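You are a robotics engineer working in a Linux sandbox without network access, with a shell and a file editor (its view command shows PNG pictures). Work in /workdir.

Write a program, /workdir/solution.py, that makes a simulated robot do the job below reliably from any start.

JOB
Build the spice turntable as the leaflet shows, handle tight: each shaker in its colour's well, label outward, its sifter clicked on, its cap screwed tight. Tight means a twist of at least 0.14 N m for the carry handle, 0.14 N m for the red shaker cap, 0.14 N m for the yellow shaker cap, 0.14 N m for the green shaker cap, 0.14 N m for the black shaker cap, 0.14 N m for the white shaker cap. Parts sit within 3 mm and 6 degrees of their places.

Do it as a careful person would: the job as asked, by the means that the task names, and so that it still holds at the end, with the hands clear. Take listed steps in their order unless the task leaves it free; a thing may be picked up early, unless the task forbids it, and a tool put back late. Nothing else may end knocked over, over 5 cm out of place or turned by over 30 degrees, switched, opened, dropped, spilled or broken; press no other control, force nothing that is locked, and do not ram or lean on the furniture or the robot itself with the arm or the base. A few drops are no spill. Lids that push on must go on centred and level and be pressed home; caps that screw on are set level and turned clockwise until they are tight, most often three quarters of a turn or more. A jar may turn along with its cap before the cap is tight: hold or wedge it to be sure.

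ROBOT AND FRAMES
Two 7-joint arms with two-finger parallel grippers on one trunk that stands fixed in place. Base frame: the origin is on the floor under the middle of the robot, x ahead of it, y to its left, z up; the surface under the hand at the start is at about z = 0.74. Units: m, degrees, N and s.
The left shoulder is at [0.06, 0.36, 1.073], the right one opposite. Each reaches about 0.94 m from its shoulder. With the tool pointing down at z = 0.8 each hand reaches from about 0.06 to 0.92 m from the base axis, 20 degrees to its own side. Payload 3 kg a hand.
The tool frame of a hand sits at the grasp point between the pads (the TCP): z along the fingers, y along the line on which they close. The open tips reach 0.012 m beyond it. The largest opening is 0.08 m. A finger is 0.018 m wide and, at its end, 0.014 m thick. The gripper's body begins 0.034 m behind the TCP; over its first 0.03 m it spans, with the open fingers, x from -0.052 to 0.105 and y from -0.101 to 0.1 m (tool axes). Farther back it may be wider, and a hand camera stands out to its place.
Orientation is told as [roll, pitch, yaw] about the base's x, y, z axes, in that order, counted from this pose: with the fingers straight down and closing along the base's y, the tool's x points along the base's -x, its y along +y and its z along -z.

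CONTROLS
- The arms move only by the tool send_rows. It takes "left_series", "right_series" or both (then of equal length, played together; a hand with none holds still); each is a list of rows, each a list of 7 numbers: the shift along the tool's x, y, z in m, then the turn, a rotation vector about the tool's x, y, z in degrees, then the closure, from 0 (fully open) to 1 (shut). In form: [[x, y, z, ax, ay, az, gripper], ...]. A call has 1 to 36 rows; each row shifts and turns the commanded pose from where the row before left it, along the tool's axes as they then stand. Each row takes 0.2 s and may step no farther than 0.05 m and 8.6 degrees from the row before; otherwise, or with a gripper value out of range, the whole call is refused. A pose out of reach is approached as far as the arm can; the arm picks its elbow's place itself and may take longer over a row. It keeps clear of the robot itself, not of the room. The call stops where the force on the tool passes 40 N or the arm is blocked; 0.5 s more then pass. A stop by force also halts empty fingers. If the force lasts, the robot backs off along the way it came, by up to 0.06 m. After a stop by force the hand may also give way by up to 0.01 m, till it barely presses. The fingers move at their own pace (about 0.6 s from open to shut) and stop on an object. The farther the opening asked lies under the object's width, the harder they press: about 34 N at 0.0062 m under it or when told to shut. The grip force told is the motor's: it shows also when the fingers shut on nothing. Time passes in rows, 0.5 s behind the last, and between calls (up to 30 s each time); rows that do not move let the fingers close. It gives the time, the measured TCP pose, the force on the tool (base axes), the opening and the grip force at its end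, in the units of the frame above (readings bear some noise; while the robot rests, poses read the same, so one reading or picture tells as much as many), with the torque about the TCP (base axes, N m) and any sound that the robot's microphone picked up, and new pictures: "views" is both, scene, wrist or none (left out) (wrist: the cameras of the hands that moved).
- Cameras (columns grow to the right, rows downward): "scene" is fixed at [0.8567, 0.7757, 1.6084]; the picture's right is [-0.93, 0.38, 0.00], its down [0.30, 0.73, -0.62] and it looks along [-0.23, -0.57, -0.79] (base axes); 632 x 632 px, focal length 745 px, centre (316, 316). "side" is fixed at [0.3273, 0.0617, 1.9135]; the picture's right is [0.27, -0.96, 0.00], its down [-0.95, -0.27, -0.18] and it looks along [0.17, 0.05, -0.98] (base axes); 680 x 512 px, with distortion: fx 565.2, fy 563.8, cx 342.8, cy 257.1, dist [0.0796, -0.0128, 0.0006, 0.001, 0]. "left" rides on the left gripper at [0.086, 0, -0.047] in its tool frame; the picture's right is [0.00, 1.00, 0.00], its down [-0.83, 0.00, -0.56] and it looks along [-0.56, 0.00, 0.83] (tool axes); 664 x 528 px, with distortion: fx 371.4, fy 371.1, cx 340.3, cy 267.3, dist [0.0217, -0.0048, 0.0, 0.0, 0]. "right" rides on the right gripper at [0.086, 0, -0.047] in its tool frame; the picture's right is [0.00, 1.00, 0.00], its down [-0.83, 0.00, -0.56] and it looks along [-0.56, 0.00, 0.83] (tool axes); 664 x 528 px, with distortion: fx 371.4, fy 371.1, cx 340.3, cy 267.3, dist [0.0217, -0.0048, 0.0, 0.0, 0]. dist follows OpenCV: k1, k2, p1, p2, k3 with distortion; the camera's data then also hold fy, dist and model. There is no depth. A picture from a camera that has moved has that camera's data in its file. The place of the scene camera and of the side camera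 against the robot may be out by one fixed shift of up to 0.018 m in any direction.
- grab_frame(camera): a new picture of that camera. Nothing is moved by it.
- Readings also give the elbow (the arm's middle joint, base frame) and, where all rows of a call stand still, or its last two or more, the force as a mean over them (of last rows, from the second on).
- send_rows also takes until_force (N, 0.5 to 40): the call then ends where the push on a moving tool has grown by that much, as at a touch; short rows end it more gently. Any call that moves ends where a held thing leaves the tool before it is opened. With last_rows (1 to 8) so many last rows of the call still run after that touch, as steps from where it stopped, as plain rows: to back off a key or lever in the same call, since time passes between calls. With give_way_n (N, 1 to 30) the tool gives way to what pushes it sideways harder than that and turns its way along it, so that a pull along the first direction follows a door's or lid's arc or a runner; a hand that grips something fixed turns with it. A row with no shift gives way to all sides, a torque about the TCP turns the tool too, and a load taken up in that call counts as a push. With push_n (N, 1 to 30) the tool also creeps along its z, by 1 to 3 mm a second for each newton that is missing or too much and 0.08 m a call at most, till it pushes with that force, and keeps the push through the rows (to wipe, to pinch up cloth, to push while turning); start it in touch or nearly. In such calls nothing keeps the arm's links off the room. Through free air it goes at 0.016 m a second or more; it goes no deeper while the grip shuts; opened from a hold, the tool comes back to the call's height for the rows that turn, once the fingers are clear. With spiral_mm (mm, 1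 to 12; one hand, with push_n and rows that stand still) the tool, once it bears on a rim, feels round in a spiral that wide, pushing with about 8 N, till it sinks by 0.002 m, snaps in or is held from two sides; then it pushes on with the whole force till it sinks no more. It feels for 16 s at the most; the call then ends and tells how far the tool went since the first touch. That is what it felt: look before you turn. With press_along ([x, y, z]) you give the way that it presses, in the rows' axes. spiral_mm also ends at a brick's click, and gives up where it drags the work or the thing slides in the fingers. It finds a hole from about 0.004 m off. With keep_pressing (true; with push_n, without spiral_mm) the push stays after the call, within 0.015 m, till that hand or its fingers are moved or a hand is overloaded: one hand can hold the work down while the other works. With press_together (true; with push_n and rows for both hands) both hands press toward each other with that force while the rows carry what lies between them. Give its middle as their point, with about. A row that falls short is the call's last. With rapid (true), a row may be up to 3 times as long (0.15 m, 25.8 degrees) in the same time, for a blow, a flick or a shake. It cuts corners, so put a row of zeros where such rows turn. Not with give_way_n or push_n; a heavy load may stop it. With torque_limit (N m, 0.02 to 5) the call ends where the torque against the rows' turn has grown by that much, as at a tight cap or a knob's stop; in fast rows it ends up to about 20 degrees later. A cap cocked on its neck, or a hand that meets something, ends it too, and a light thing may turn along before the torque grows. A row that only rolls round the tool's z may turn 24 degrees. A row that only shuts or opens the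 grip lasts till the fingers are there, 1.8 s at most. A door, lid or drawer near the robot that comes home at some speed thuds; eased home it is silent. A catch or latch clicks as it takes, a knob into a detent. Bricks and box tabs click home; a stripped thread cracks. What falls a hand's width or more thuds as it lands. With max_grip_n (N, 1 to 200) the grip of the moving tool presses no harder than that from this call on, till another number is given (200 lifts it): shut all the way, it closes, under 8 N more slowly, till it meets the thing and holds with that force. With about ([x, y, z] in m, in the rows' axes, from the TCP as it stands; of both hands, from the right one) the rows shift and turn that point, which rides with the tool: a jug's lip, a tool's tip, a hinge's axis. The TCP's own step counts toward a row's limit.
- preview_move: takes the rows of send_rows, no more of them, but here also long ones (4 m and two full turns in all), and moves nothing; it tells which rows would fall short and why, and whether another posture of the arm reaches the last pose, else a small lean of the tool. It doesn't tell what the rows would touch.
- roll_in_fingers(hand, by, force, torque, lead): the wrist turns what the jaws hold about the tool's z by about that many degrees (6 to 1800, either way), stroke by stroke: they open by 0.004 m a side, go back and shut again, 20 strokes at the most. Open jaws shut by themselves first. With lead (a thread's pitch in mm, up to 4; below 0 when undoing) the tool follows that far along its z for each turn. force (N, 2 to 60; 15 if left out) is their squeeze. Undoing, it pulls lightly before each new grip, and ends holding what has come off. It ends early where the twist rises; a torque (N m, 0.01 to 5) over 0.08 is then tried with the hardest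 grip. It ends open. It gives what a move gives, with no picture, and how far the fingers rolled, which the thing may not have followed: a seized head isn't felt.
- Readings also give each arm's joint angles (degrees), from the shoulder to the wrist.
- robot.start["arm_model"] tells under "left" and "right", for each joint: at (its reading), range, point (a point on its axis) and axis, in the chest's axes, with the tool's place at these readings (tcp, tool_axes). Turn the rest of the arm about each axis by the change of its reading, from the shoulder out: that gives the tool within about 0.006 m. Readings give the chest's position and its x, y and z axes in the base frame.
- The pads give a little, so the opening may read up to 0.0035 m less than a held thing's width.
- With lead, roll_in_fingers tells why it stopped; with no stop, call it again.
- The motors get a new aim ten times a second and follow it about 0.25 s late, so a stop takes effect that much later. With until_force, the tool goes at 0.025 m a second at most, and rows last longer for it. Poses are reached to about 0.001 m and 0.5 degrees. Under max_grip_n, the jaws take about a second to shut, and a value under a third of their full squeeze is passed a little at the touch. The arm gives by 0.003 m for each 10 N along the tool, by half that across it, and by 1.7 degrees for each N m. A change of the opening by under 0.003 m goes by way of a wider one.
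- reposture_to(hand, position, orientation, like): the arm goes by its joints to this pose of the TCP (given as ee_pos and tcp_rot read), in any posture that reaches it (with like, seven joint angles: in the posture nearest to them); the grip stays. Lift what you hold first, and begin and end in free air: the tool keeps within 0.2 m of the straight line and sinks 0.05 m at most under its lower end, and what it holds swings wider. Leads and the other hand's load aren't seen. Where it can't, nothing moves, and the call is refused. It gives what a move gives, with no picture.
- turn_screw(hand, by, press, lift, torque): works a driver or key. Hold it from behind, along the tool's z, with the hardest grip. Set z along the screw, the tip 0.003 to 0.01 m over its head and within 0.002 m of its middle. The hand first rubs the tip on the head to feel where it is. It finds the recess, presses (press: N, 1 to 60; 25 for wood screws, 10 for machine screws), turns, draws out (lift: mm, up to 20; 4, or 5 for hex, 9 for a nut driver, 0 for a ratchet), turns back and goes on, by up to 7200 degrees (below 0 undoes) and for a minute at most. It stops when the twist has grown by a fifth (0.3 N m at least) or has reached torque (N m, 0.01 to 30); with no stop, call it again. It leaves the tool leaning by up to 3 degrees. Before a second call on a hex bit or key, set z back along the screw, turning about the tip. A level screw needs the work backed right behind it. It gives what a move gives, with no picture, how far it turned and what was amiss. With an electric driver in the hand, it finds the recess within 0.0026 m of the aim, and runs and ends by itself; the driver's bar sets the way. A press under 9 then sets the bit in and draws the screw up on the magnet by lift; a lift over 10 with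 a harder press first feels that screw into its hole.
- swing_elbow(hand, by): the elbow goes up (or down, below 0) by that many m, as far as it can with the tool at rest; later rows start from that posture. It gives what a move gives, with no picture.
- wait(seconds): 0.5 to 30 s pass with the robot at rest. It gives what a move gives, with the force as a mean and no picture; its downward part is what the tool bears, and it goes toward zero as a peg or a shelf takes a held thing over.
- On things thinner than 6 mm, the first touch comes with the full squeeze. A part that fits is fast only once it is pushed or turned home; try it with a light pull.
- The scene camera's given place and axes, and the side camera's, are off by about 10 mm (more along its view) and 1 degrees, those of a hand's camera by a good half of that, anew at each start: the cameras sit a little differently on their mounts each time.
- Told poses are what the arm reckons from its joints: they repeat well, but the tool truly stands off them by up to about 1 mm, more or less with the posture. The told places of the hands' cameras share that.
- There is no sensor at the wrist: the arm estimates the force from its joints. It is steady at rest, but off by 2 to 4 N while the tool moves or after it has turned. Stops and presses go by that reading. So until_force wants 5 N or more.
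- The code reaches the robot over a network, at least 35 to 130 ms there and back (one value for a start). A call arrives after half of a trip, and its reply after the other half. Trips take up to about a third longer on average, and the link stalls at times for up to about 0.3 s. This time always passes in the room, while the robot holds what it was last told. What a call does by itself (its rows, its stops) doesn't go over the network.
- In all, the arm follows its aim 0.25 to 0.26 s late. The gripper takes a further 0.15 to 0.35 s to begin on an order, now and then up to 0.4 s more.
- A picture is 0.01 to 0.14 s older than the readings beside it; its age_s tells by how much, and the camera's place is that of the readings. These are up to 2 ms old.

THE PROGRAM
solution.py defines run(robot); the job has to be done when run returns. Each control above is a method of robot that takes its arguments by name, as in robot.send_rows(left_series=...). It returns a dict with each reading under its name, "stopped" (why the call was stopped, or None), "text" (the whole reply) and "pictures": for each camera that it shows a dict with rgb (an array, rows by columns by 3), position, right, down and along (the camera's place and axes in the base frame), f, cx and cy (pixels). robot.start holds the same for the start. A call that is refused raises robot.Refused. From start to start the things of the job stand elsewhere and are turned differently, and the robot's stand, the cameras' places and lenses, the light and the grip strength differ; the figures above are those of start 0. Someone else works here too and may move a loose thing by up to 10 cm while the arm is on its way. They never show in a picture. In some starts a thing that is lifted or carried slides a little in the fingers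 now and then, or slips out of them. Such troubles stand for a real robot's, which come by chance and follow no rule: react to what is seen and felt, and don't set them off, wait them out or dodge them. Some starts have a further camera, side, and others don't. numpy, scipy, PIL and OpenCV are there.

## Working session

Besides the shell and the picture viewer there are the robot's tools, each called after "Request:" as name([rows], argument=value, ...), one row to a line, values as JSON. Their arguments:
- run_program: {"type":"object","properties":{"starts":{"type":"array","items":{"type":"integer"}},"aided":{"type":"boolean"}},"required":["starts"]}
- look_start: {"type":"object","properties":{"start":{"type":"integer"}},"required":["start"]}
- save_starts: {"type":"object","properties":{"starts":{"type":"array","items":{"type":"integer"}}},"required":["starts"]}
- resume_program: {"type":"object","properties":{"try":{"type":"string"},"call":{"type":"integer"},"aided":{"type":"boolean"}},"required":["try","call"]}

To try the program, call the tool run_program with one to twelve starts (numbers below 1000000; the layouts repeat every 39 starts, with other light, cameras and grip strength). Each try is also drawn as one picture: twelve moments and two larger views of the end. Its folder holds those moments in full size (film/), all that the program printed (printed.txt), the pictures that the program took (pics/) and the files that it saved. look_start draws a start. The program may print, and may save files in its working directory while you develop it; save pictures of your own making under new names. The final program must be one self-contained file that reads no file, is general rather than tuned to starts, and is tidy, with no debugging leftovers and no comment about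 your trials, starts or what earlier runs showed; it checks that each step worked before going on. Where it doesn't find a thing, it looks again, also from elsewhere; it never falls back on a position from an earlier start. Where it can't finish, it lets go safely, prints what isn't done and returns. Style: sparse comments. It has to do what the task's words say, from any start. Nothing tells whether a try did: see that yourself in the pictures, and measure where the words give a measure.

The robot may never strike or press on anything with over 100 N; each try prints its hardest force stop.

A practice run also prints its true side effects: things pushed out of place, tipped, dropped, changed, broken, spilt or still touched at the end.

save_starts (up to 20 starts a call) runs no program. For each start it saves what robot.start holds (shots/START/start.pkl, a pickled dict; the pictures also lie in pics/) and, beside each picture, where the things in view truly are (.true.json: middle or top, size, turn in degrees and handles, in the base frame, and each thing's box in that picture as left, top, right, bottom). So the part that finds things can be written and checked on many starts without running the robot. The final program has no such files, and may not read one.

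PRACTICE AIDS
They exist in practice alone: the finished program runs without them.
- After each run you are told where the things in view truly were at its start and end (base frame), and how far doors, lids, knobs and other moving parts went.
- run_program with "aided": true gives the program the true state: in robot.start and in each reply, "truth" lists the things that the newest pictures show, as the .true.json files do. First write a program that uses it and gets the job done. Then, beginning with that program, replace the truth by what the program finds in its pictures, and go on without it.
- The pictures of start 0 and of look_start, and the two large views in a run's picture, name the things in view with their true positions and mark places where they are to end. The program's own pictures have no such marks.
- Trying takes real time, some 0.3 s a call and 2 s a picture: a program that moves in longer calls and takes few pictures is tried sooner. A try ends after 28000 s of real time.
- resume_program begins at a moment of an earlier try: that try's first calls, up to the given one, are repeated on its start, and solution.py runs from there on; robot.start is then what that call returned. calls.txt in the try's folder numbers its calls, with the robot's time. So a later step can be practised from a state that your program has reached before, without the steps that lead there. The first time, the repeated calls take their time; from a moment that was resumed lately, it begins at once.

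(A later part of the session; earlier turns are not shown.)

View /workdir/v/sc0.png

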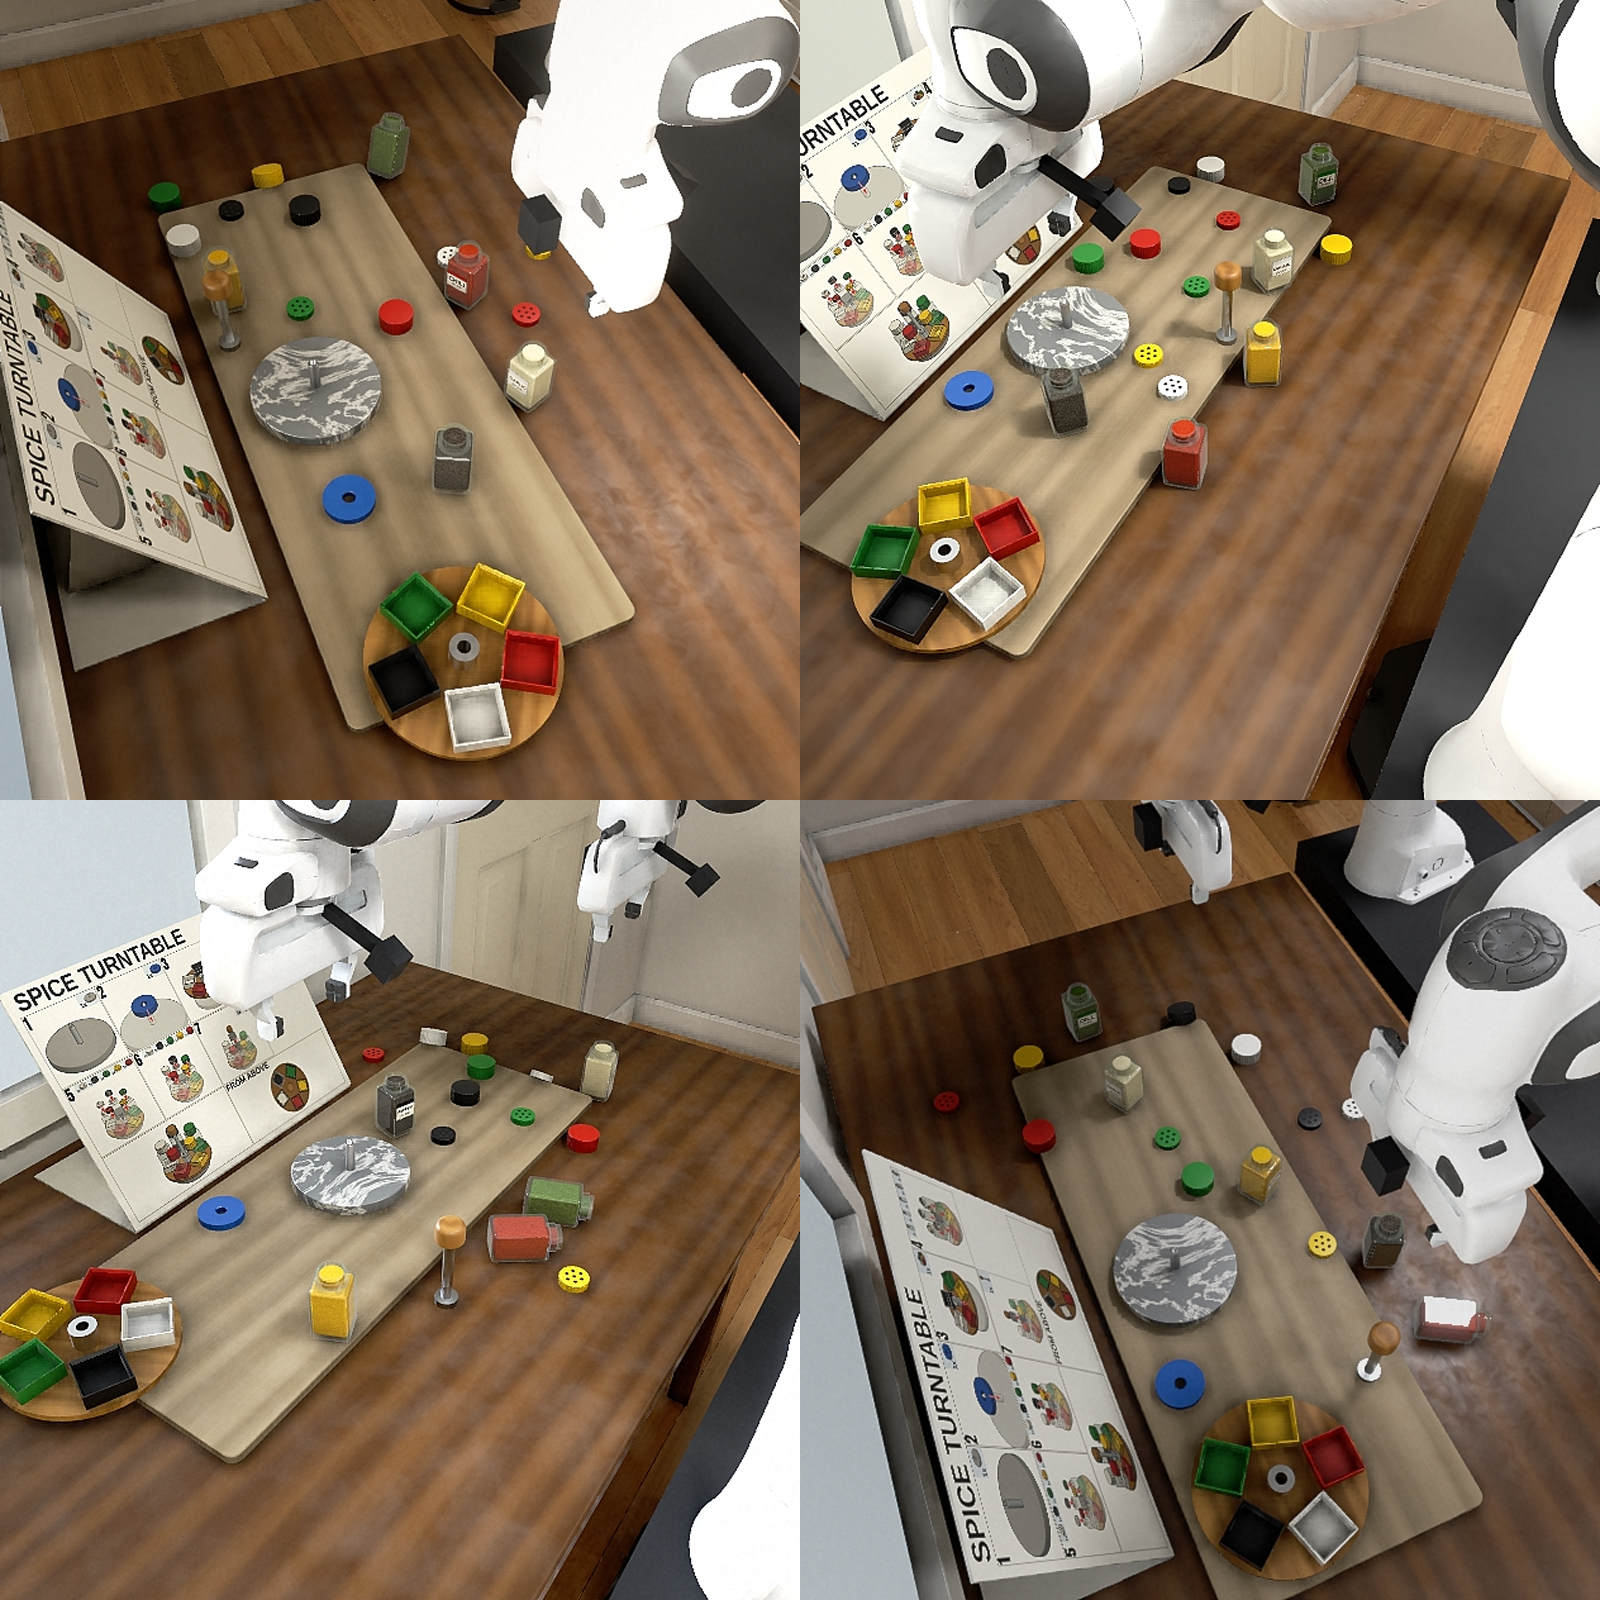

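View /workdir/v/sc4.png

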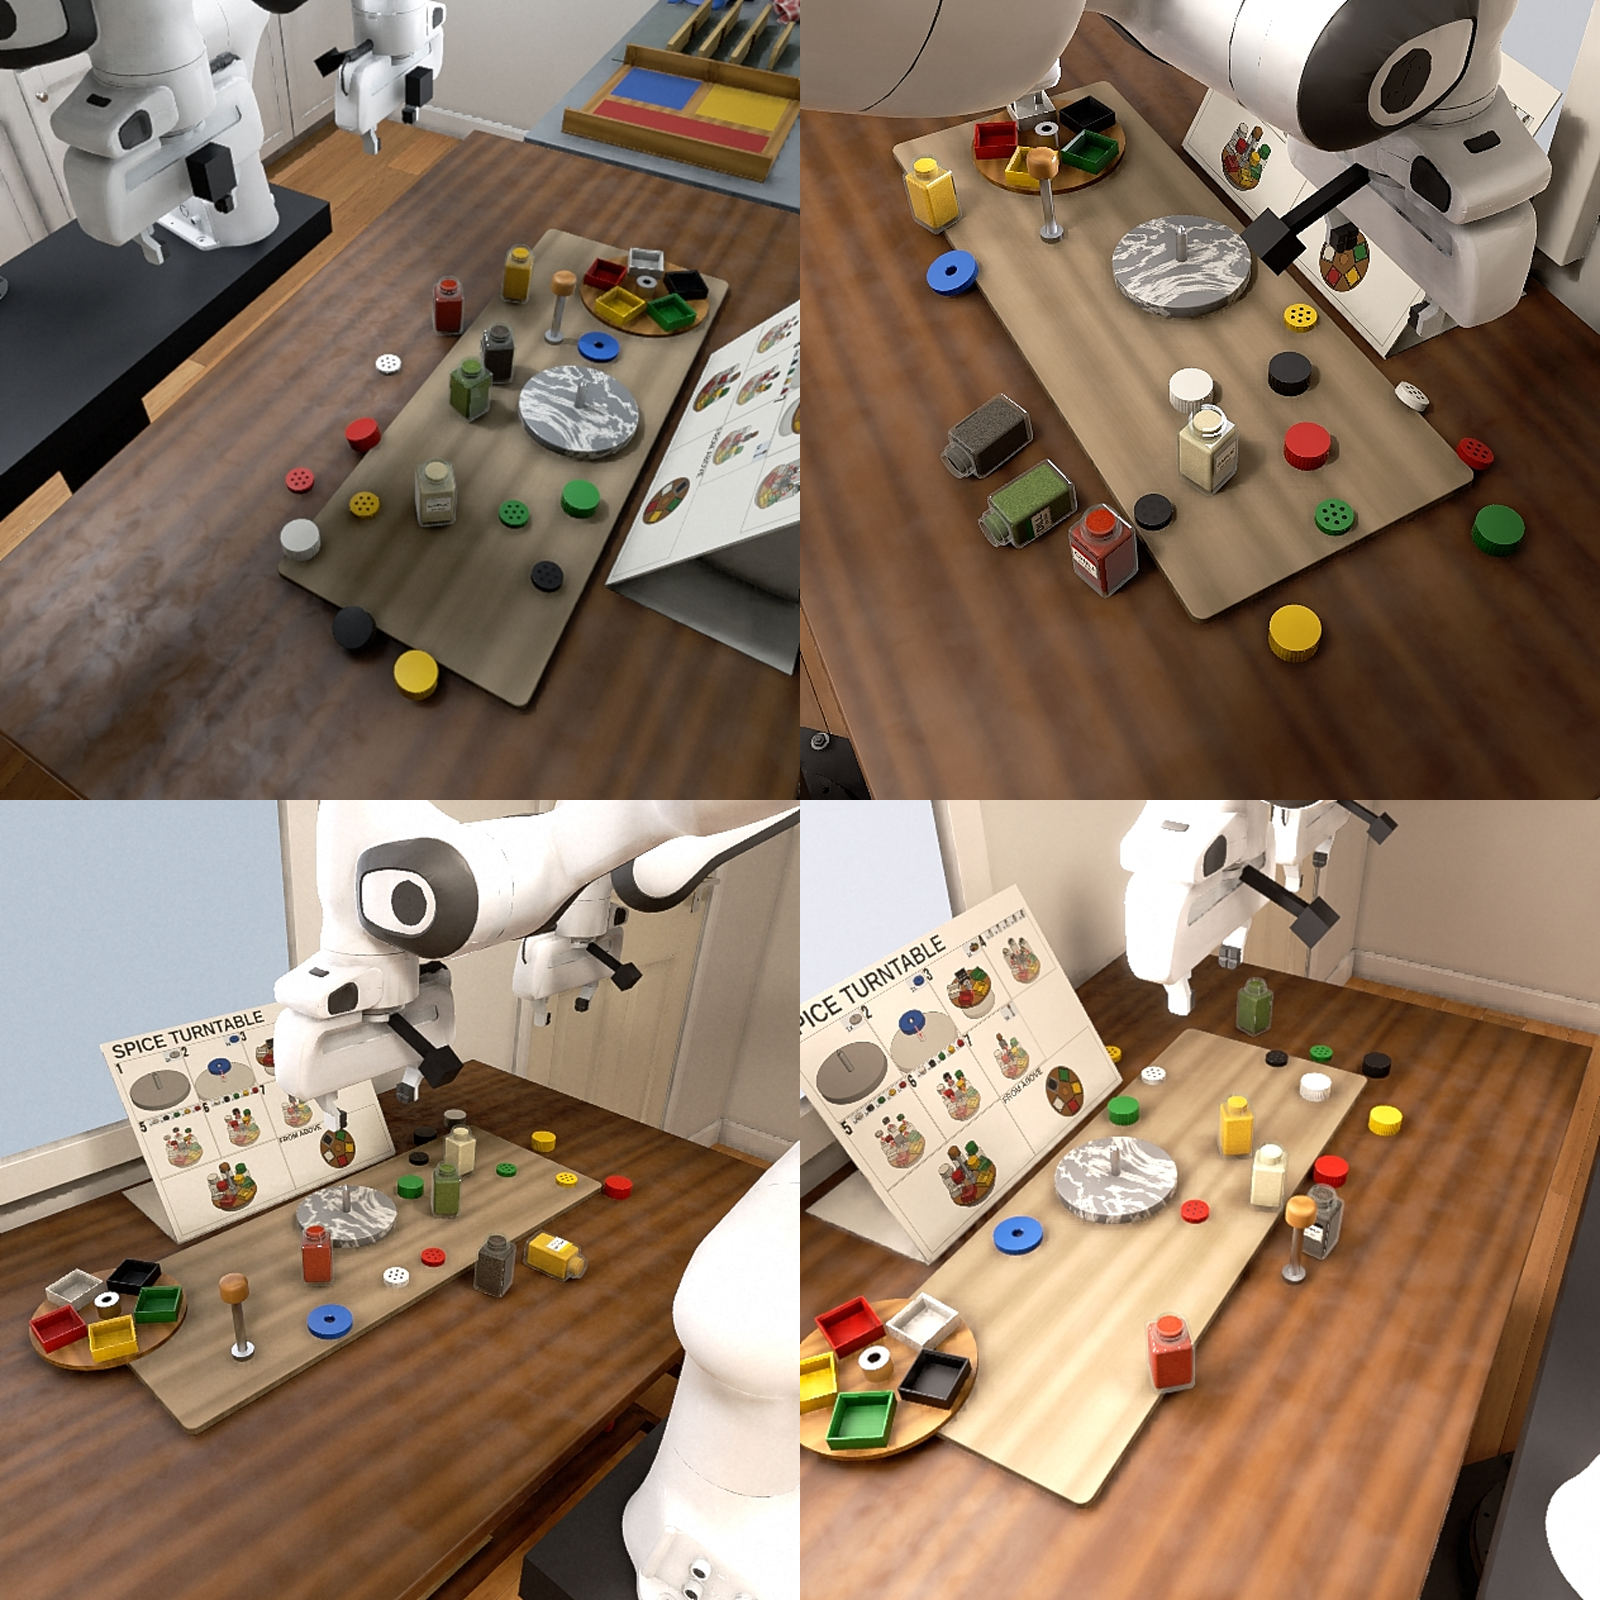

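View /workdir/v/sc8.png

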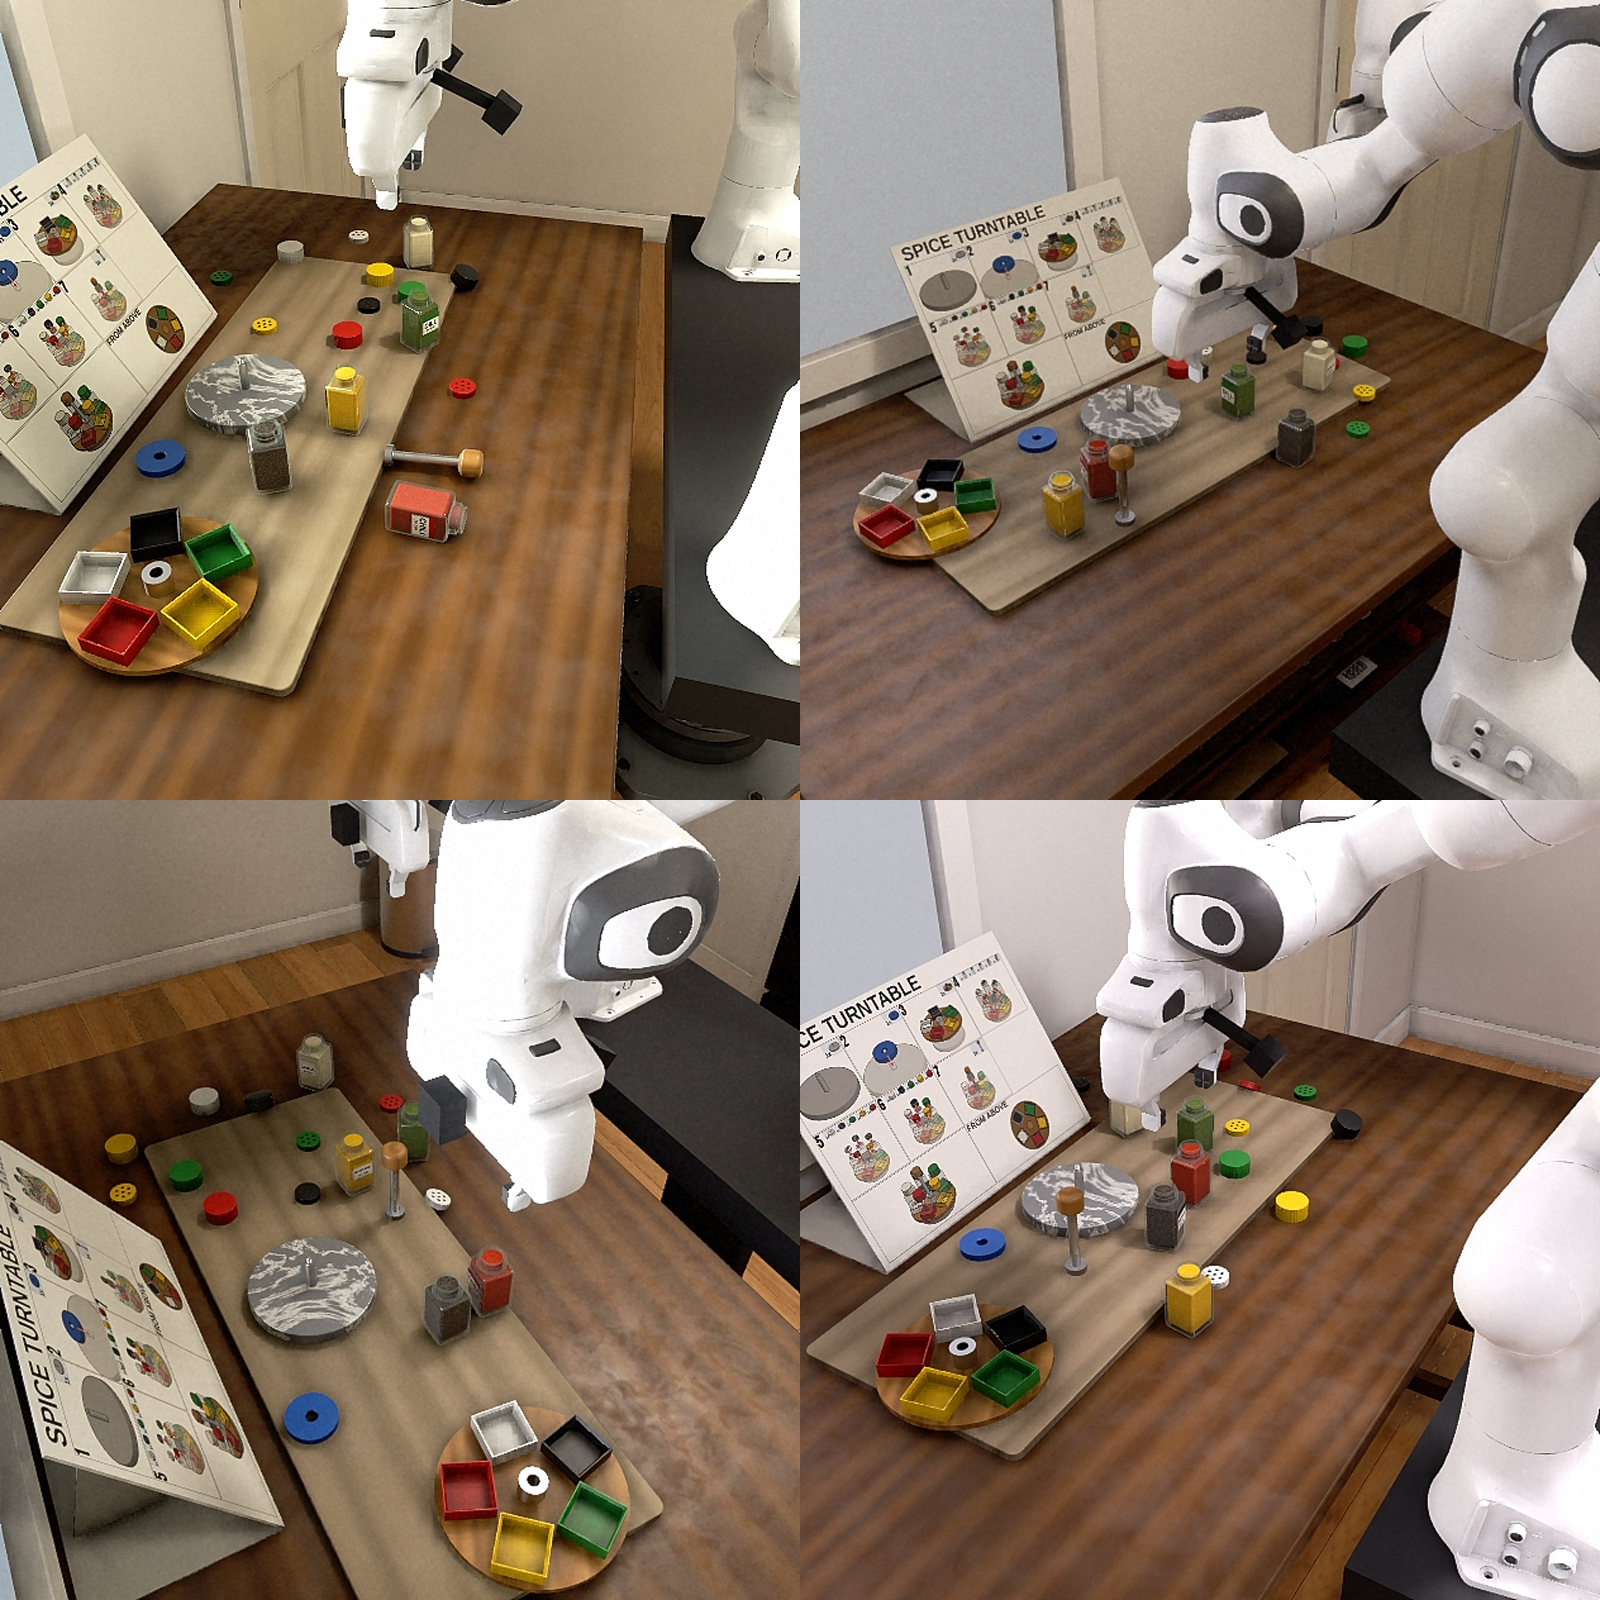

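```bash
cd /workdir; cat > stats.py <<'E'
import json,glob,sys,pickle
def truth(s):
    T={}
    for f in glob.glob(f'shots/{s}/pics/*.true.json'):
        for t in json.load(open(f))['things']: T[t['name']]=t
    return T
if __name__=='__main__':
  for s in range(int(sys.argv[1]),int(sys.argv[2])):
    T=truth(s); d=pickle.load(open(f'shots/{s}/start.pkl','rb'))
    print(s,len(T),'L',d['left_ee_pos'],'R',d['right_ee_pos'],'foot',T.get('turntable foot',{}).get('centre'),T.get('turntable foot',{}).get('yaw'),'deck',T.get('turntable deck',{}).get('centre'))
    print('     ',[(n.replace(' shaker cap','cap'),t['tilt']) for n,t in T.items() if t['tilt']>1])
E
python3 stats.py 0 20; python3 -c "
from stats import *
import numpy as np
A={}
for s in range(20):
    for n,t in truth(s).items(): A.setdefault(n,[]).append(t)
for n,l in A.items():
    c=np.array([t['centre'] for t in l]); print(n,len(l),l[0]['size'],c.min(0),c.max(0),set(k for t in l for k in t)-{'name','centre','size','yaw','tilt','foot_top_z','box'})
"
```

```text
0 16 L [0.4737, 0.2635, 1.0026] R [0.6473, -0.2561, 1.0845] foot [0.69, 0.12, 0.784] -90.0 deck [0.668, 0.475, 0.766]
      [('dill shaker', 17), ('yellowcap', 21)]
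1 16 L [0.5783, 0.2364, 1.0431] R [0.6329, -0.2437, 1.0831] foot [0.69, 0.07, 0.784] -90.0 deck [0.611, 0.401, 0.766]
      []
2 16 L [0.5909, 0.3001, 1.0685] R [0.4932, -0.1917, 1.0217] foot [0.658, 0.157, 0.784] -179.0 deck [0.705, 0.534, 0.766]
      [('chili shaker', 90), ('dill shaker', 90)]
3 16 L [0.51, 0.3618, 1.0321] R [0.5265, -0.1356, 1.0394] foot [0.69, 0.22, 0.784] -90.0 deck [0.685, 0.498, 0.766]
      [('chili shaker', 90), ('blackcap', 23)]
4 16 L [0.3943, 0.3389, 1.0066] R [0.4083, -0.0396, 1.0819] foot [0.74, 0.22, 0.784] -90.0 deck [0.735, 0.498, 0.766]
      [('redcap', 19), ('blackcap', 22)]
5 16 L [0.5387, 0.1722, 1.0131] R [0.6492, -0.2338, 1.0473] foot [0.69, 0.12, 0.784] -90.0 deck [0.659, 0.398, 0.766]
      [('bearing ring', 15), ('dill shaker', 90), ('pepper shaker', 90), ('red sifter', 23)]
6 16 L [0.4627, 0.4105, 1.0683] R [0.5579, -0.0324, 1.0432] foot [0.69, 0.27, 0.784] -90.0 deck [0.721, 0.629, 0.766]
      [('mustard shaker', 90)]
7 16 L [0.5417, 0.2301, 1.0979] R [0.6276, -0.2407, 1.0207] foot [0.69, 0.17, 0.784] -90.0 deck [0.744, 0.526, 0.766]
      []
8 16 L [0.4807, 0.2412, 1.0801] R [0.6057, -0.1432, 1.0176] foot [0.69, 0.22, 0.784] -90.0 deck [0.65, 0.527, 0.766]
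      [('chili shaker', 90), ('blackcap', 23)]
9 16 L [0.4702, 0.3385, 0.9986] R [0.6485, -0.1556, 1.055] foot [0.74, 0.27, 0.784] -90.0 deck [0.756, 0.605, 0.766]
      []
10 16 L [0.6447, 0.244, 1.0874] R [0.4804, -0.2714, 1.0873] foot [0.734, 0.044, 0.784] 85.0 deck [0.649, 0.375, 0.766]
      [('blackcap', 24)]
11 16 L [0.4535, 0.2937, 1.0428] R [0.6096, -0.1397, 1.0108] foot [0.69, 0.17, 0.784] -90.0 deck [0.618, 0.476, 0.766]
      [('red sifter', 39), ('blackcap', 23)]
12 16 L [0.6017, 0.2563, 1.0643] R [0.6651, -0.193, 1.011] foot [0.74, 0.12, 0.784] -90.0 deck [0.781, 0.446, 0.766]
      [('chili shaker', 90), ('mustard shaker', 90), ('green sifter', 32), ('greencap', 25)]
13 16 L [0.6192, 0.2903, 1.0136] R [0.6043, -0.2776, 1.0229] foot [0.69, 0.17, 0.784] -90.0 deck [0.636, 0.503, 0.766]
      []
14 16 L [0.4835, 0.2011, 1.05] R [0.5278, -0.2838, 1.0718] foot [0.79, 0.12, 0.784] -90.0 deck [0.817, 0.484, 0.766]
      [('mustard shaker', 90)]
15 16 L [0.5858, 0.3365, 1.0828] R [0.5202, -0.2204, 1.097] foot [0.79, 0.22, 0.784] -90.0 deck [0.709, 0.547, 0.766]
      [('chili shaker', 90), ('yellow sifter', 29)]
16 16 L [0.4444, 0.2977, 1.0886] R [0.5251, -0.1714, 1.0633] foot [0.69, 0.22, 0.784] -90.0 deck [0.691, 0.586, 0.766]
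      [('garlic shaker', 90)]
17 16 L [0.6077, 0.2956, 0.9967] R [0.5747, -0.2887, 1.0261] foot [0.74, 0.12, 0.784] -90.0 deck [0.67, 0.422, 0.766]
      [('mustard shaker', 90), ('yellowcap', 21), ('green sifter', 34)]
18 16 L [0.509, 0.0927, 1.0607] R [0.5103, -0.2681, 1.086] foot [0.69, 0.07, 0.784] -90.0 deck [0.685, 0.348, 0.766]
      [('dill shaker', 90), ('yellow sifter', 32)]
19 16 L [0.4768, 0.2211, 1.0847] R [0.5866, -0.2425, 1.046] foot [0.74, 0.17, 0.784] -90.0 deck [0.732, 0.401, 0.766]
      [('mustard shaker', 90), ('green sifter', 37)]
turntable foot 20 [0.15, 0.15, 0.063] [0.658 0.044 0.784] [0.79  0.27  0.784] set()
bearing ring 20 [0.056, 0.056, 0.009] [0.472 0.141 0.752] [0.853 0.463 0.756] set()
turntable deck 20 [0.188, 0.188, 0.028] [0.611 0.348 0.766] [0.817 0.629 0.766] set()
chili shaker 20 [0.042, 0.042, 0.082] [ 0.417 -0.198  0.761] [0.632 0.415 0.793] set()
mustard shaker 20 [0.042, 0.042, 0.082] [ 0.413 -0.101  0.761] [0.744 0.496 0.793] set()
dill shaker 20 [0.042, 0.042, 0.082] [ 0.414 -0.362  0.761] [0.705 0.327 0.793] set()
pepper shaker 20 [0.042, 0.042, 0.082] [0.412 0.001 0.761] [0.773 0.355 0.793] set()
garlic shaker 20 [0.042, 0.042, 0.082] [ 0.432 -0.345  0.761] [0.873 0.207 0.793] set()
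red sifter 20 [0.034, 0.034, 0.009] [ 0.406 -0.333  0.744] [0.883 0.244 0.756] set()
red shaker cap 20 [0.042, 0.042, 0.02] [ 0.459 -0.27   0.75 ] [0.795 0.122 0.762] set()
yellow sifter 20 [0.034, 0.034, 0.009] [ 0.335 -0.236  0.744] [0.887 0.259 0.756] set()
yellow shaker cap 20 [0.042, 0.042, 0.02] [ 0.437 -0.364  0.75 ] [0.865 0.084 0.762] set()
green sifter 20 [0.034, 0.034, 0.009] [ 0.494 -0.325  0.744] [0.901 0.038 0.756] set()
green shaker cap 20 [0.042, 0.042, 0.02] [ 0.449 -0.313  0.75 ] [0.886 0.243 0.762] set()
black sifter 20 [0.034, 0.034, 0.009] [ 0.35  -0.358  0.744] [0.894 0.07  0.756] set()
black shaker cap 20 [0.042, 0.042, 0.02] [ 0.477 -0.322  0.75 ] [ 0.884 -0.013  0.762] set()
```

```bash
cd /workdir; cat > lib0.py <<'E'
import numpy as np, cv2, time, pickle
from scipy.spatial.transform import Rotation as Rot
R0=np.diag([-1.,1,-1])
def rpy(r,p,y): return Rot.from_euler('xyz',[r,p,y],degrees=True).as_matrix()@R0
class B:
    def __init__(s,robot):
        s.r=robot; s.last=robot.start; s.g={'left':0.,'right':0.}
    def pose(s,h):
        return np.array(s.last[h+'_ee_pos']),rpy(*s.last[h+'_tcp_rot'])
    def rows(s,h,p,R,step=.045,ang=8,g=None,nmin=1):
        p0,Ra=s.pose(h); p=np.array(p,float)
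        rv=Rot.from_matrix(Ra.T@R).as_rotvec()
        n=max(nmin,int(np.ceil(np.linalg.norm(p-p0)/step)),int(np.ceil(np.degrees(np.linalg.norm(rv))/ang)))
        out=[]
        for i in range(n):
            Ri=Ra@Rot.from_rotvec(rv*i/n).as_matrix()
            out.append([*map(float,Ri.T@(p-p0)/n),*map(float,np.degrees(rv)/n),s.g[h] if g is None else g])
        return out
    def send(s,h,rows,**k):
        t=time.time()
        for i in range(0,len(rows),36):
            s.last=s.r.send_rows(**{h+'_series':rows[i:i+36]},**k)
            if s.last['stopped']: break
        s.g[h]=rows[-1][6]
        s.log(h,t)
        return s.last
    def log(s,h,t):
        L=s.last
        print(f"t={L['time_s']} real={time.time()-t:.1f}",h,L[h+'_ee_pos'],L[h+'_tcp_rot'],'F',L[h+'_wrist_force'],'T',L[h+'_torque'],'w',L[h+'_gripper_width'],L[h+'_gripper_force'],'q',L[h+'_joint angles'],L['stopped'])
        ex=[l for l in L['text'].split('\n') if not l.startswith(('left_','right_','chest','time_s'))]
        if ex: print('    ',ex)
    def go(s,h,p,R=None,step=.045,ang=8,g=None,**k):
        if R is None: R=s.pose(h)[1]
        return s.send(h,s.rows(h,p,R,step,ang,g),**k)
    def grip(s,h,g,**k):
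        return s.send(h,[[0,0,0,0,0,0,g]],**k)
    def pic(s,c):
        t=time.time(); r=s.r.grab_frame(camera=c); print('pic',c,round(time.time()-t,1),r.get('time_s')); return r
E
cat lib0.py - > solution.py <<'E'
def run(robot):
    b=B(robot)
    print([k for k in dir(robot) if not k.startswith('_')])
    print(robot.start.get('truth'))
    r=b.go('left',[0.74,0.22,0.98],rpy(0,-25,0)); print(r['text']); print(r.keys())
    r=b.pic('left'); print(r['text'],r.keys())
    b.go('left',[0.83,0.22,0.99],rpy(0,-25,0)); b.pic('left')
    b.go('left',[0.83,0.05,0.99],rpy(0,-25,0)); b.pic('left')
    b.go('left',[0.78,0.05,0.94],rpy(0,-15,0)); b.pic('left')
    b.go('left',[0.80,0.22,0.88],rpy(0,-15,0)); b.pic('left')
    b.go('left',[0.69,0.13,0.92],rpy(0,0,0)); 
    b.go('left',[0.69,0.12,0.86],rpy(0,0,0)); b.pic('left')
    b.go('left',[0.69,0.12,0.92],rpy(0,0,0)); 
    b.go('left',[0.668,0.475,0.92],rpy(0,0,0)); 
    b.go('left',[0.668,0.475,0.83],rpy(0,0,0)); b.pic('left')
    b.go('left',[0.668,0.475,0.92],rpy(0,0,0)); 
    b.go('left',[0.462,0.207,0.92],rpy(0,0,0)); 
    b.go('left',[0.462,0.207,0.85],rpy(0,0,0)); b.pic('left')
    b.go('right',[0.72,-0.03,0.94],rpy(0,0,0)); b.pic('right')
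    b.pic('scene')
E
```

```text
(no output)
```

Request:
run_program(starts=[0], aided=true)

```text
start 0: the program ran to its end; ended at 23 s after 24 calls; force stops 0; side effects: none; picture: runs/002_start0/film.png
truly, at the start (base frame, m): turntable foot middle [0.69, 0.12, 0.784], turned -90.0 degrees; bearing ring middle [0.706, 0.27, 0.756], turned 61.0 degrees; turntable deck middle [0.668, 0.475, 0.766], turned -122.0 degrees; chili shaker middle [0.46, 0.032, 0.781], turned 119.0 degrees; mustard shaker middle [0.744, -0.063, 0.793], turned -4.0 degrees; dill shaker middle [0.455, -0.239, 0.785], turned -54.0 degrees; pepper shaker middle [0.594, 0.286, 0.793], turned -28.0 degrees; garlic shaker middle [0.462, 0.207, 0.781], turned 112.0 degrees; red sifter middle [0.406, 0.095, 0.744], turned 83.0 degrees; red shaker cap middle [0.563, 0.051, 0.762], turned -168.0 degrees; yellow sifter middle [0.335, -0.006, 0.744], turned -1.0 degrees; yellow shaker cap middle [0.625, -0.275, 0.757], turned -149.0 degrees; green sifter middle [0.665, -0.013, 0.756], turned -28.0 degrees; green shaker cap middle [0.769, -0.293, 0.75], turned 42.0 degrees; black sifter middle [0.693, -0.224, 0.756], turned -90.0 degrees; black shaker cap middle [0.602, -0.179, 0.762], turned -23.0 degrees
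truly, at the end (base frame, m): turntable foot middle [0.69, 0.12, 0.784], turned -90.0 degrees; bearing ring middle [0.706, 0.27, 0.756], turned 61.0 degrees; turntable deck middle [0.668, 0.475, 0.766], turned -122.0 degrees; chili shaker middle [0.46, 0.032, 0.781], turned 119.0 degrees; mustard shaker middle [0.744, -0.063, 0.793], turned -4.0 degrees; dill shaker middle [0.455, -0.239, 0.785], turned -54.0 degrees; pepper shaker middle [0.594, 0.286, 0.793], turned -28.0 degrees; garlic shaker middle [0.462, 0.207, 0.781], turned 112.0 degrees; red sifter middle [0.406, 0.095, 0.744], turned 83.0 degrees; red shaker cap middle [0.563, 0.051, 0.762], turned -168.0 degrees; yellow sifter middle [0.335, -0.006, 0.744], turned -1.0 degrees; yellow shaker cap middle [0.625, -0.275, 0.757], turned -149.0 degrees; green sifter middle [0.665, -0.013, 0.756], turned -28.0 degrees; green shaker cap middle [0.769, -0.293, 0.75], turned 42.0 degrees; black sifter middle [0.693, -0.224, 0.756], turned -90.0 degrees; black shaker cap middle [0.602, -0.179, 0.762], turned -23.0 degrees
=1.0 left [0.7998, 0.22, 0.8801] [0.1, -14.8, 0.1] F [-0.7, 0.7, -0.6] T [0.02, -0.02, -0.05] w 0.0799 0.1 q [6.5, 42.5, 5.4, 89.0, -11.1, 34.6, 18.5] None
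     ["left joints allow a turn about the tool's z of: [250.0, -130.0]"]
pic left 0.7 None
t=9.9 real=1.0 left [0.69, 0.1299, 0.9201] [-0.2, -0.1, -0.3] F [1.2, 0.0, 1.6] T [0.17, 0.08, -0.08] w 0.0799 0.1 q [11.3, 30.9, 10.0, 98.3, -6.4, 51.3, 23.6] None
     ["left joints allow a turn about the tool's z of: [260.0, -130.0]"]
t=10.9 real=0.6 left [0.69, 0.1206, 0.8599] [0.0, 0.3, 0.2] F [-2.2, 2.6, 0.5] T [-0.15, -0.34, -0.01] w 0.0799 0.0 q [12.7, 37.1, 9.1, 97.6, -7.4, 46.2, 25.4] None
     ["left joints allow a turn about the tool's z of: [260.0, -120.0]"]
pic left 1.0 None
t=12.1 real=0.7 left [0.6895, 0.1204, 0.9196] [0.4, 0.0, 0.2] F [-0.1, -0.1, 0.6] T [0.22, -0.06, -0.08] w 0.0799 0.1 q [12.7, 31.5, 9.5, 97.3, -6.8, 52.0, 25.3] None
     ["left joints allow a turn about the tool's z of: [260.0, -100.0]"]
t=14.3 real=1.4 left [0.6688, 0.4745, 0.9186] [-0.4, -0.3, -0.1] F [0.9, 1.1, 0.7] T [-0.13, 0.03, -0.03] w 0.0799 0.0 q [-15.0, 22.7, 4.5, 111.5, -1.8, 45.8, -9.7] None
     ["left joints allow a turn about the tool's z of: [230.0, -160.0]"]
t=15.3 real=0.7 left [0.6683, 0.4743, 0.8305] [0.0, 0.1, -0.1] F [1.4, 1.6, -0.8] T [-0.15, 0.07, 0.03] w 0.0799 0.1 q [-14.1, 32.0, 3.5, 111.6, -3.1, 36.6, -8.7] None
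     ["left joints allow a turn about the tool's z of: [230.0, -160.0]"]
pic left 0.8 None
t=16.5 real=0.8 left [0.6684, 0.4754, 0.9194] [0.0, 0.0, -0.1] F [-1.4, -0.1, 0.6] T [-0.05, -0.18, 0.01] w 0.0799 0.0 q [-14.4, 22.6, 3.9, 111.4, -2.1, 46.2, -9.4] None
     ["left joints allow a turn about the tool's z of: [230.0, -160.0]"]
t=18.8 real=1.5 left [0.4615, 0.2061, 0.9196] [0.1, 0.0, 0.0] F [1.4, 2.1, -0.8] T [-0.13, 0.14, -0.07] w 0.0799 0.0 q [3.5, -5.2, 17.9, 150.1, 2.5, 34.9, 19.2] None
     ["left joints allow a turn about the tool's z of: [230.0, -100.0]"]
t=19.8 real=0.7 left [0.4624, 0.2071, 0.8502] [0.0, 0.1, 0.0] F [0.0, 0.3, 0.0] T [0.03, -0.13, -0.13] w 0.0799 0.1 q [3.1, 6.6, 16.8, 150.6, -4.7, 23.3, 24.1] None
     ["left joints allow a turn about the tool's z of: [270.0, -100.0]"]
pic left 0.8 None
t=22.7 real=1.6 right [0.7204, -0.0305, 0.9409] [0.0, 0.0, 0.0] F [0.8, 1.5, -1.2] T [-0.07, 0.07, 0.05] w 0.0799 0.1 q [20.6, 42.0, 8.3, 76.0, -6.2, 62.4, 29.6] None
     ["right joints allow a turn about the tool's z of: [100.0, -260.0]"]
pic right 1.0 None
pic scene 0.7 None
```

```bash
cd /workdir; ls runs/002_start0 runs/002_start0/*/; head -c 5000 runs/002_start0/printed.txt | cut -c1-900; head -5 runs/002_start0/calls.txt | cut -c1-300
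cat > mont.py <<'E'
import sys,cv2,numpy as np
def mont(ims,cols,out=None,scale=1.0):
    h=max(i.shape[0] for i in ims); w=max(i.shape[1] for i in ims)
    rows=(len(ims)+cols-1)//cols
    M=np.zeros((rows*h,cols*w,3),np.uint8)
    for k,i in enumerate(ims): M[k//cols*h:k//cols*h+i.shape[0],k%cols*w:k%cols*w+i.shape[1]]=i
    if scale!=1: M=cv2.resize(M,None,fx=scale,fy=scale,interpolation=cv2.INTER_CUBIC if scale>1 else cv2.INTER_AREA)
    if out: cv2.imwrite(out,M)
    return M
if __name__=='__main__':
    ims=[]
    for f in sys.argv[4:]:
        i=cv2.imread(f); cv2.putText(i,f.split('/')[-1][:-4],(4,18),0,0.6,(255,0,255),2); ims.append(i)
    mont(ims,int(sys.argv[2]),sys.argv[1],float(sys.argv[3]))
E

```

```text
runs/002_start0:
calls.txt
film
film.png
pics
printed.txt
solution.py

runs/002_start0/film/:
00_0s.png
01_5s.png
02_5s.png
03_11s.png
04_11s.png
05_17s.png
06_17s.png
07_23s.png
08_23s.png
09_23s.png
10_23s.png
11_23s.png

runs/002_start0/pics/:
000_left.json
000_left.png
000_right.json
000_right.png
000_scene.json
000_scene.png
000_side.json
000_side.png
002_left.json
002_left.png
004_left.json
004_left.png
007_left.json
007_left.png
009_left.json
009_left.png
011_left.json
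011_left.png
015_left.json
015_left.png
019_left.json
019_left.png
024_left.json
024_left.png
027_right.json
027_right.png
028_scene.json
028_scene.png
['Refused', 'start']
[{'name': 'turntable foot', 'centre': [0.69, 0.12, 0.784], 'size': [0.15, 0.15, 0.063], 'yaw': -90.0, 'tilt': 0, 'foot_top_z': [0.752, 0.815]}, {'name': 'bearing ring', 'centre': [0.706, 0.27, 0.756], 'size': [0.056, 0.056, 0.009], 'yaw': 61.0, 'tilt': 0, 'foot_top_z': [0.752, 0.761]}, {'name': 'turntable deck', 'centre': [0.668, 0.475, 0.766], 'size': [0.188, 0.188, 0.028], 'yaw': -122.0, 'tilt': 0, 'foot_top_z': [0.752, 0.78]}, {'name': 'chili shaker', 'centre': [0.46, 0.032, 0.781], 'size': [0.042, 0.042, 0.082], 'yaw': 119.0, 'tilt': 0, 'foot_top_z': [0.74, 0.822]}, {'name': 'mustard shaker', 'centre': [0.744, -0.063, 0.793], 'size': [0.042, 0.042, 0.082], 'yaw': -4.0, 'tilt': 0, 'foot_top_z': [0.752, 0.834]}, {'name': 'dill shaker', 'centre': [0.455, -0.239, 0.785], 'size': [0.042, 0.042, 0.082], 'yaw': -54.0, 'tilt': 17, 'foot_top_z': [0.74, 0.83]}, {'name': 'pepper shaker', 'centr
t=2.0 real=1.3 left [0.7399, 0.2201, 0.9799] [0.1, -24.8, -0.2] F [1.1, 0.4, 0.9] T [0.0, 0.11, -0.04] w 0.0799 0.1 q [7.1, 21.8, 4.7, 111.2, -16.1, 23.4, 24.3] None
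     ["left joints allow a turn about the tool's z of: [260.0, -140.0]"]
time_s: 2.0
left_ee_pos: [0.7399, 0.2201, 0.9799]
left_tcp_rot: [0.1, -24.8, -0.2]
left_wrist_force: [1.1, 0.4, 0.9]
left_torque: [0.0, 0.11, -0.04]
left_gripper_width: 0.0799
left_gripper_force: 0.1
left_joint angles: [7.1, 21.8, 4.7, 111.2, -16.1, 23.4, 24.3]
left_elbow: [0.252, 0.3291, 1.336]
right_ee_pos: [0.6471, -0.2562, 1.0847]
right_tcp_rot: [0.0, 0.0, 0.0]
right_wrist_force: [-1.4, -0.4, -0.2]
right_torque: [0.05, -0.17, 0.0]
right_gripper_width: 0.0799
right_gripper_force: 0.0
right_joint angles: [5.7, 7.8, 4.6, 106.6, -0.7, 65.6, 10.5]
right_elbow: [0.1829, -0.3409, 1.375]
left joints allow a turn about the tool's z of: [260.0, -140.0]
chest position: [-0.0001, -0.0, 1.0731]
chest axes: [[1.0, 0.0, 0.0002], [0.0, 1.0, 0.0], [-0.0002, 0.0, 1.0]]
dict_keys(['stopped', 'text', 'time_s', 'left_ee_pos', 'left_tcp_rot', 'left_wrist_force', 'left_torque', 'left_gripper_width', 'left_gripper_force', 'left_joint angles', 'left_elbow', 'right_ee_pos', 'right_tcp_rot', 'right_wrist_force', 'right_torque', 'right_gripper_width', 'right_gripper_force', 'right_joint angles', 'right_elbow', "left joints allow a turn about the tool's z of", 'chest position', 'chest axes', 'truth', 'pictures'])
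pic left 0.8 None
taken dict_keys(['stopped', 'text', 'taken', 'truth', 'pictures'])
t=3.4 real=0.6 left [0.83, 0.2208, 0.991] [-0.1, -25.0, 0.4] F [1.6, 0.8, -0.1] T [-0.03, 0.16, -0.1] w 0.0799 0.0 q [6.2, 35.5, 5.4, 87.5, -13.5, 33.1, 20.0] None
     ["left joints allow a turn about the tool's z of: [250.0, -130.0]"]
pic left 0.7 None
t=5.1 real=0.9 left [0.8292, 0.0488, 0.9896] [-0.1, -25.2, 0.0] F [-0.6, -1.0, -0.3] T [0.2, -0.06, 0.0] w 0.0799 0.0 q [21.2, 46.2, 3.0, 68.7, -17.1, 42.9, 33.2] None
     ["left joints allow a turn about the tool's z of: [250.0, -100.0]"]
pic left 0.9 None
t=6.3 real=0.6 left [0.7798, 0.0511, 0.9405] [0.0, -15.3, -0.2] F [-1.5, -1.0, 0.7] T [0.1, -0.17, -0.04] w 0.0799 0.1 q [20.0, 43.4, 5.6, 77.6, -13.9, 45.8, 32.0] None
     ["left joints allow a turn about the tool's z of: [260.0, -110.0]"]
pic left 0.9 None
t=8.1 real=1.0 left [0.7998, 0.22, 0.8801] [0.1, -14.8, 0.1] F [-0.7, 0.7, -0.6] T [0.02, -0.02, -0.05] w 0.0799 0.1 q [6.5, 42.5, 5.4, 89.0, -11.1, 34.6, 18.5] None
     ["left joints allow a turn about the tool's z of: [250.0, -130.0]"]
pic left 0.7 None
t=9.9 real=1.0 left [0.69, 0.1299, 0.9201] [-0.2, -0.1, -0.3] F [1.2, 0.0, 1.6] T [0.1
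1 2.0 s send_rows
2 2.2 s grab_frame
3 3.4 s send_rows
4 3.5 s grab_frame
5 5.1 s send_rows
```

```bash
cd /workdir; P=runs/002_start0/pics; python3 mont.py v/a.png 2 1.3 $P/002_left.png $P/004_left.png $P/007_left.png $P/011_left.png;  python3 mont.py v/b.png 2 1.3 $P/015_left.png $P/019_left.png $P/024_left.png $P/027_right.png
```

```text
(no output)
```

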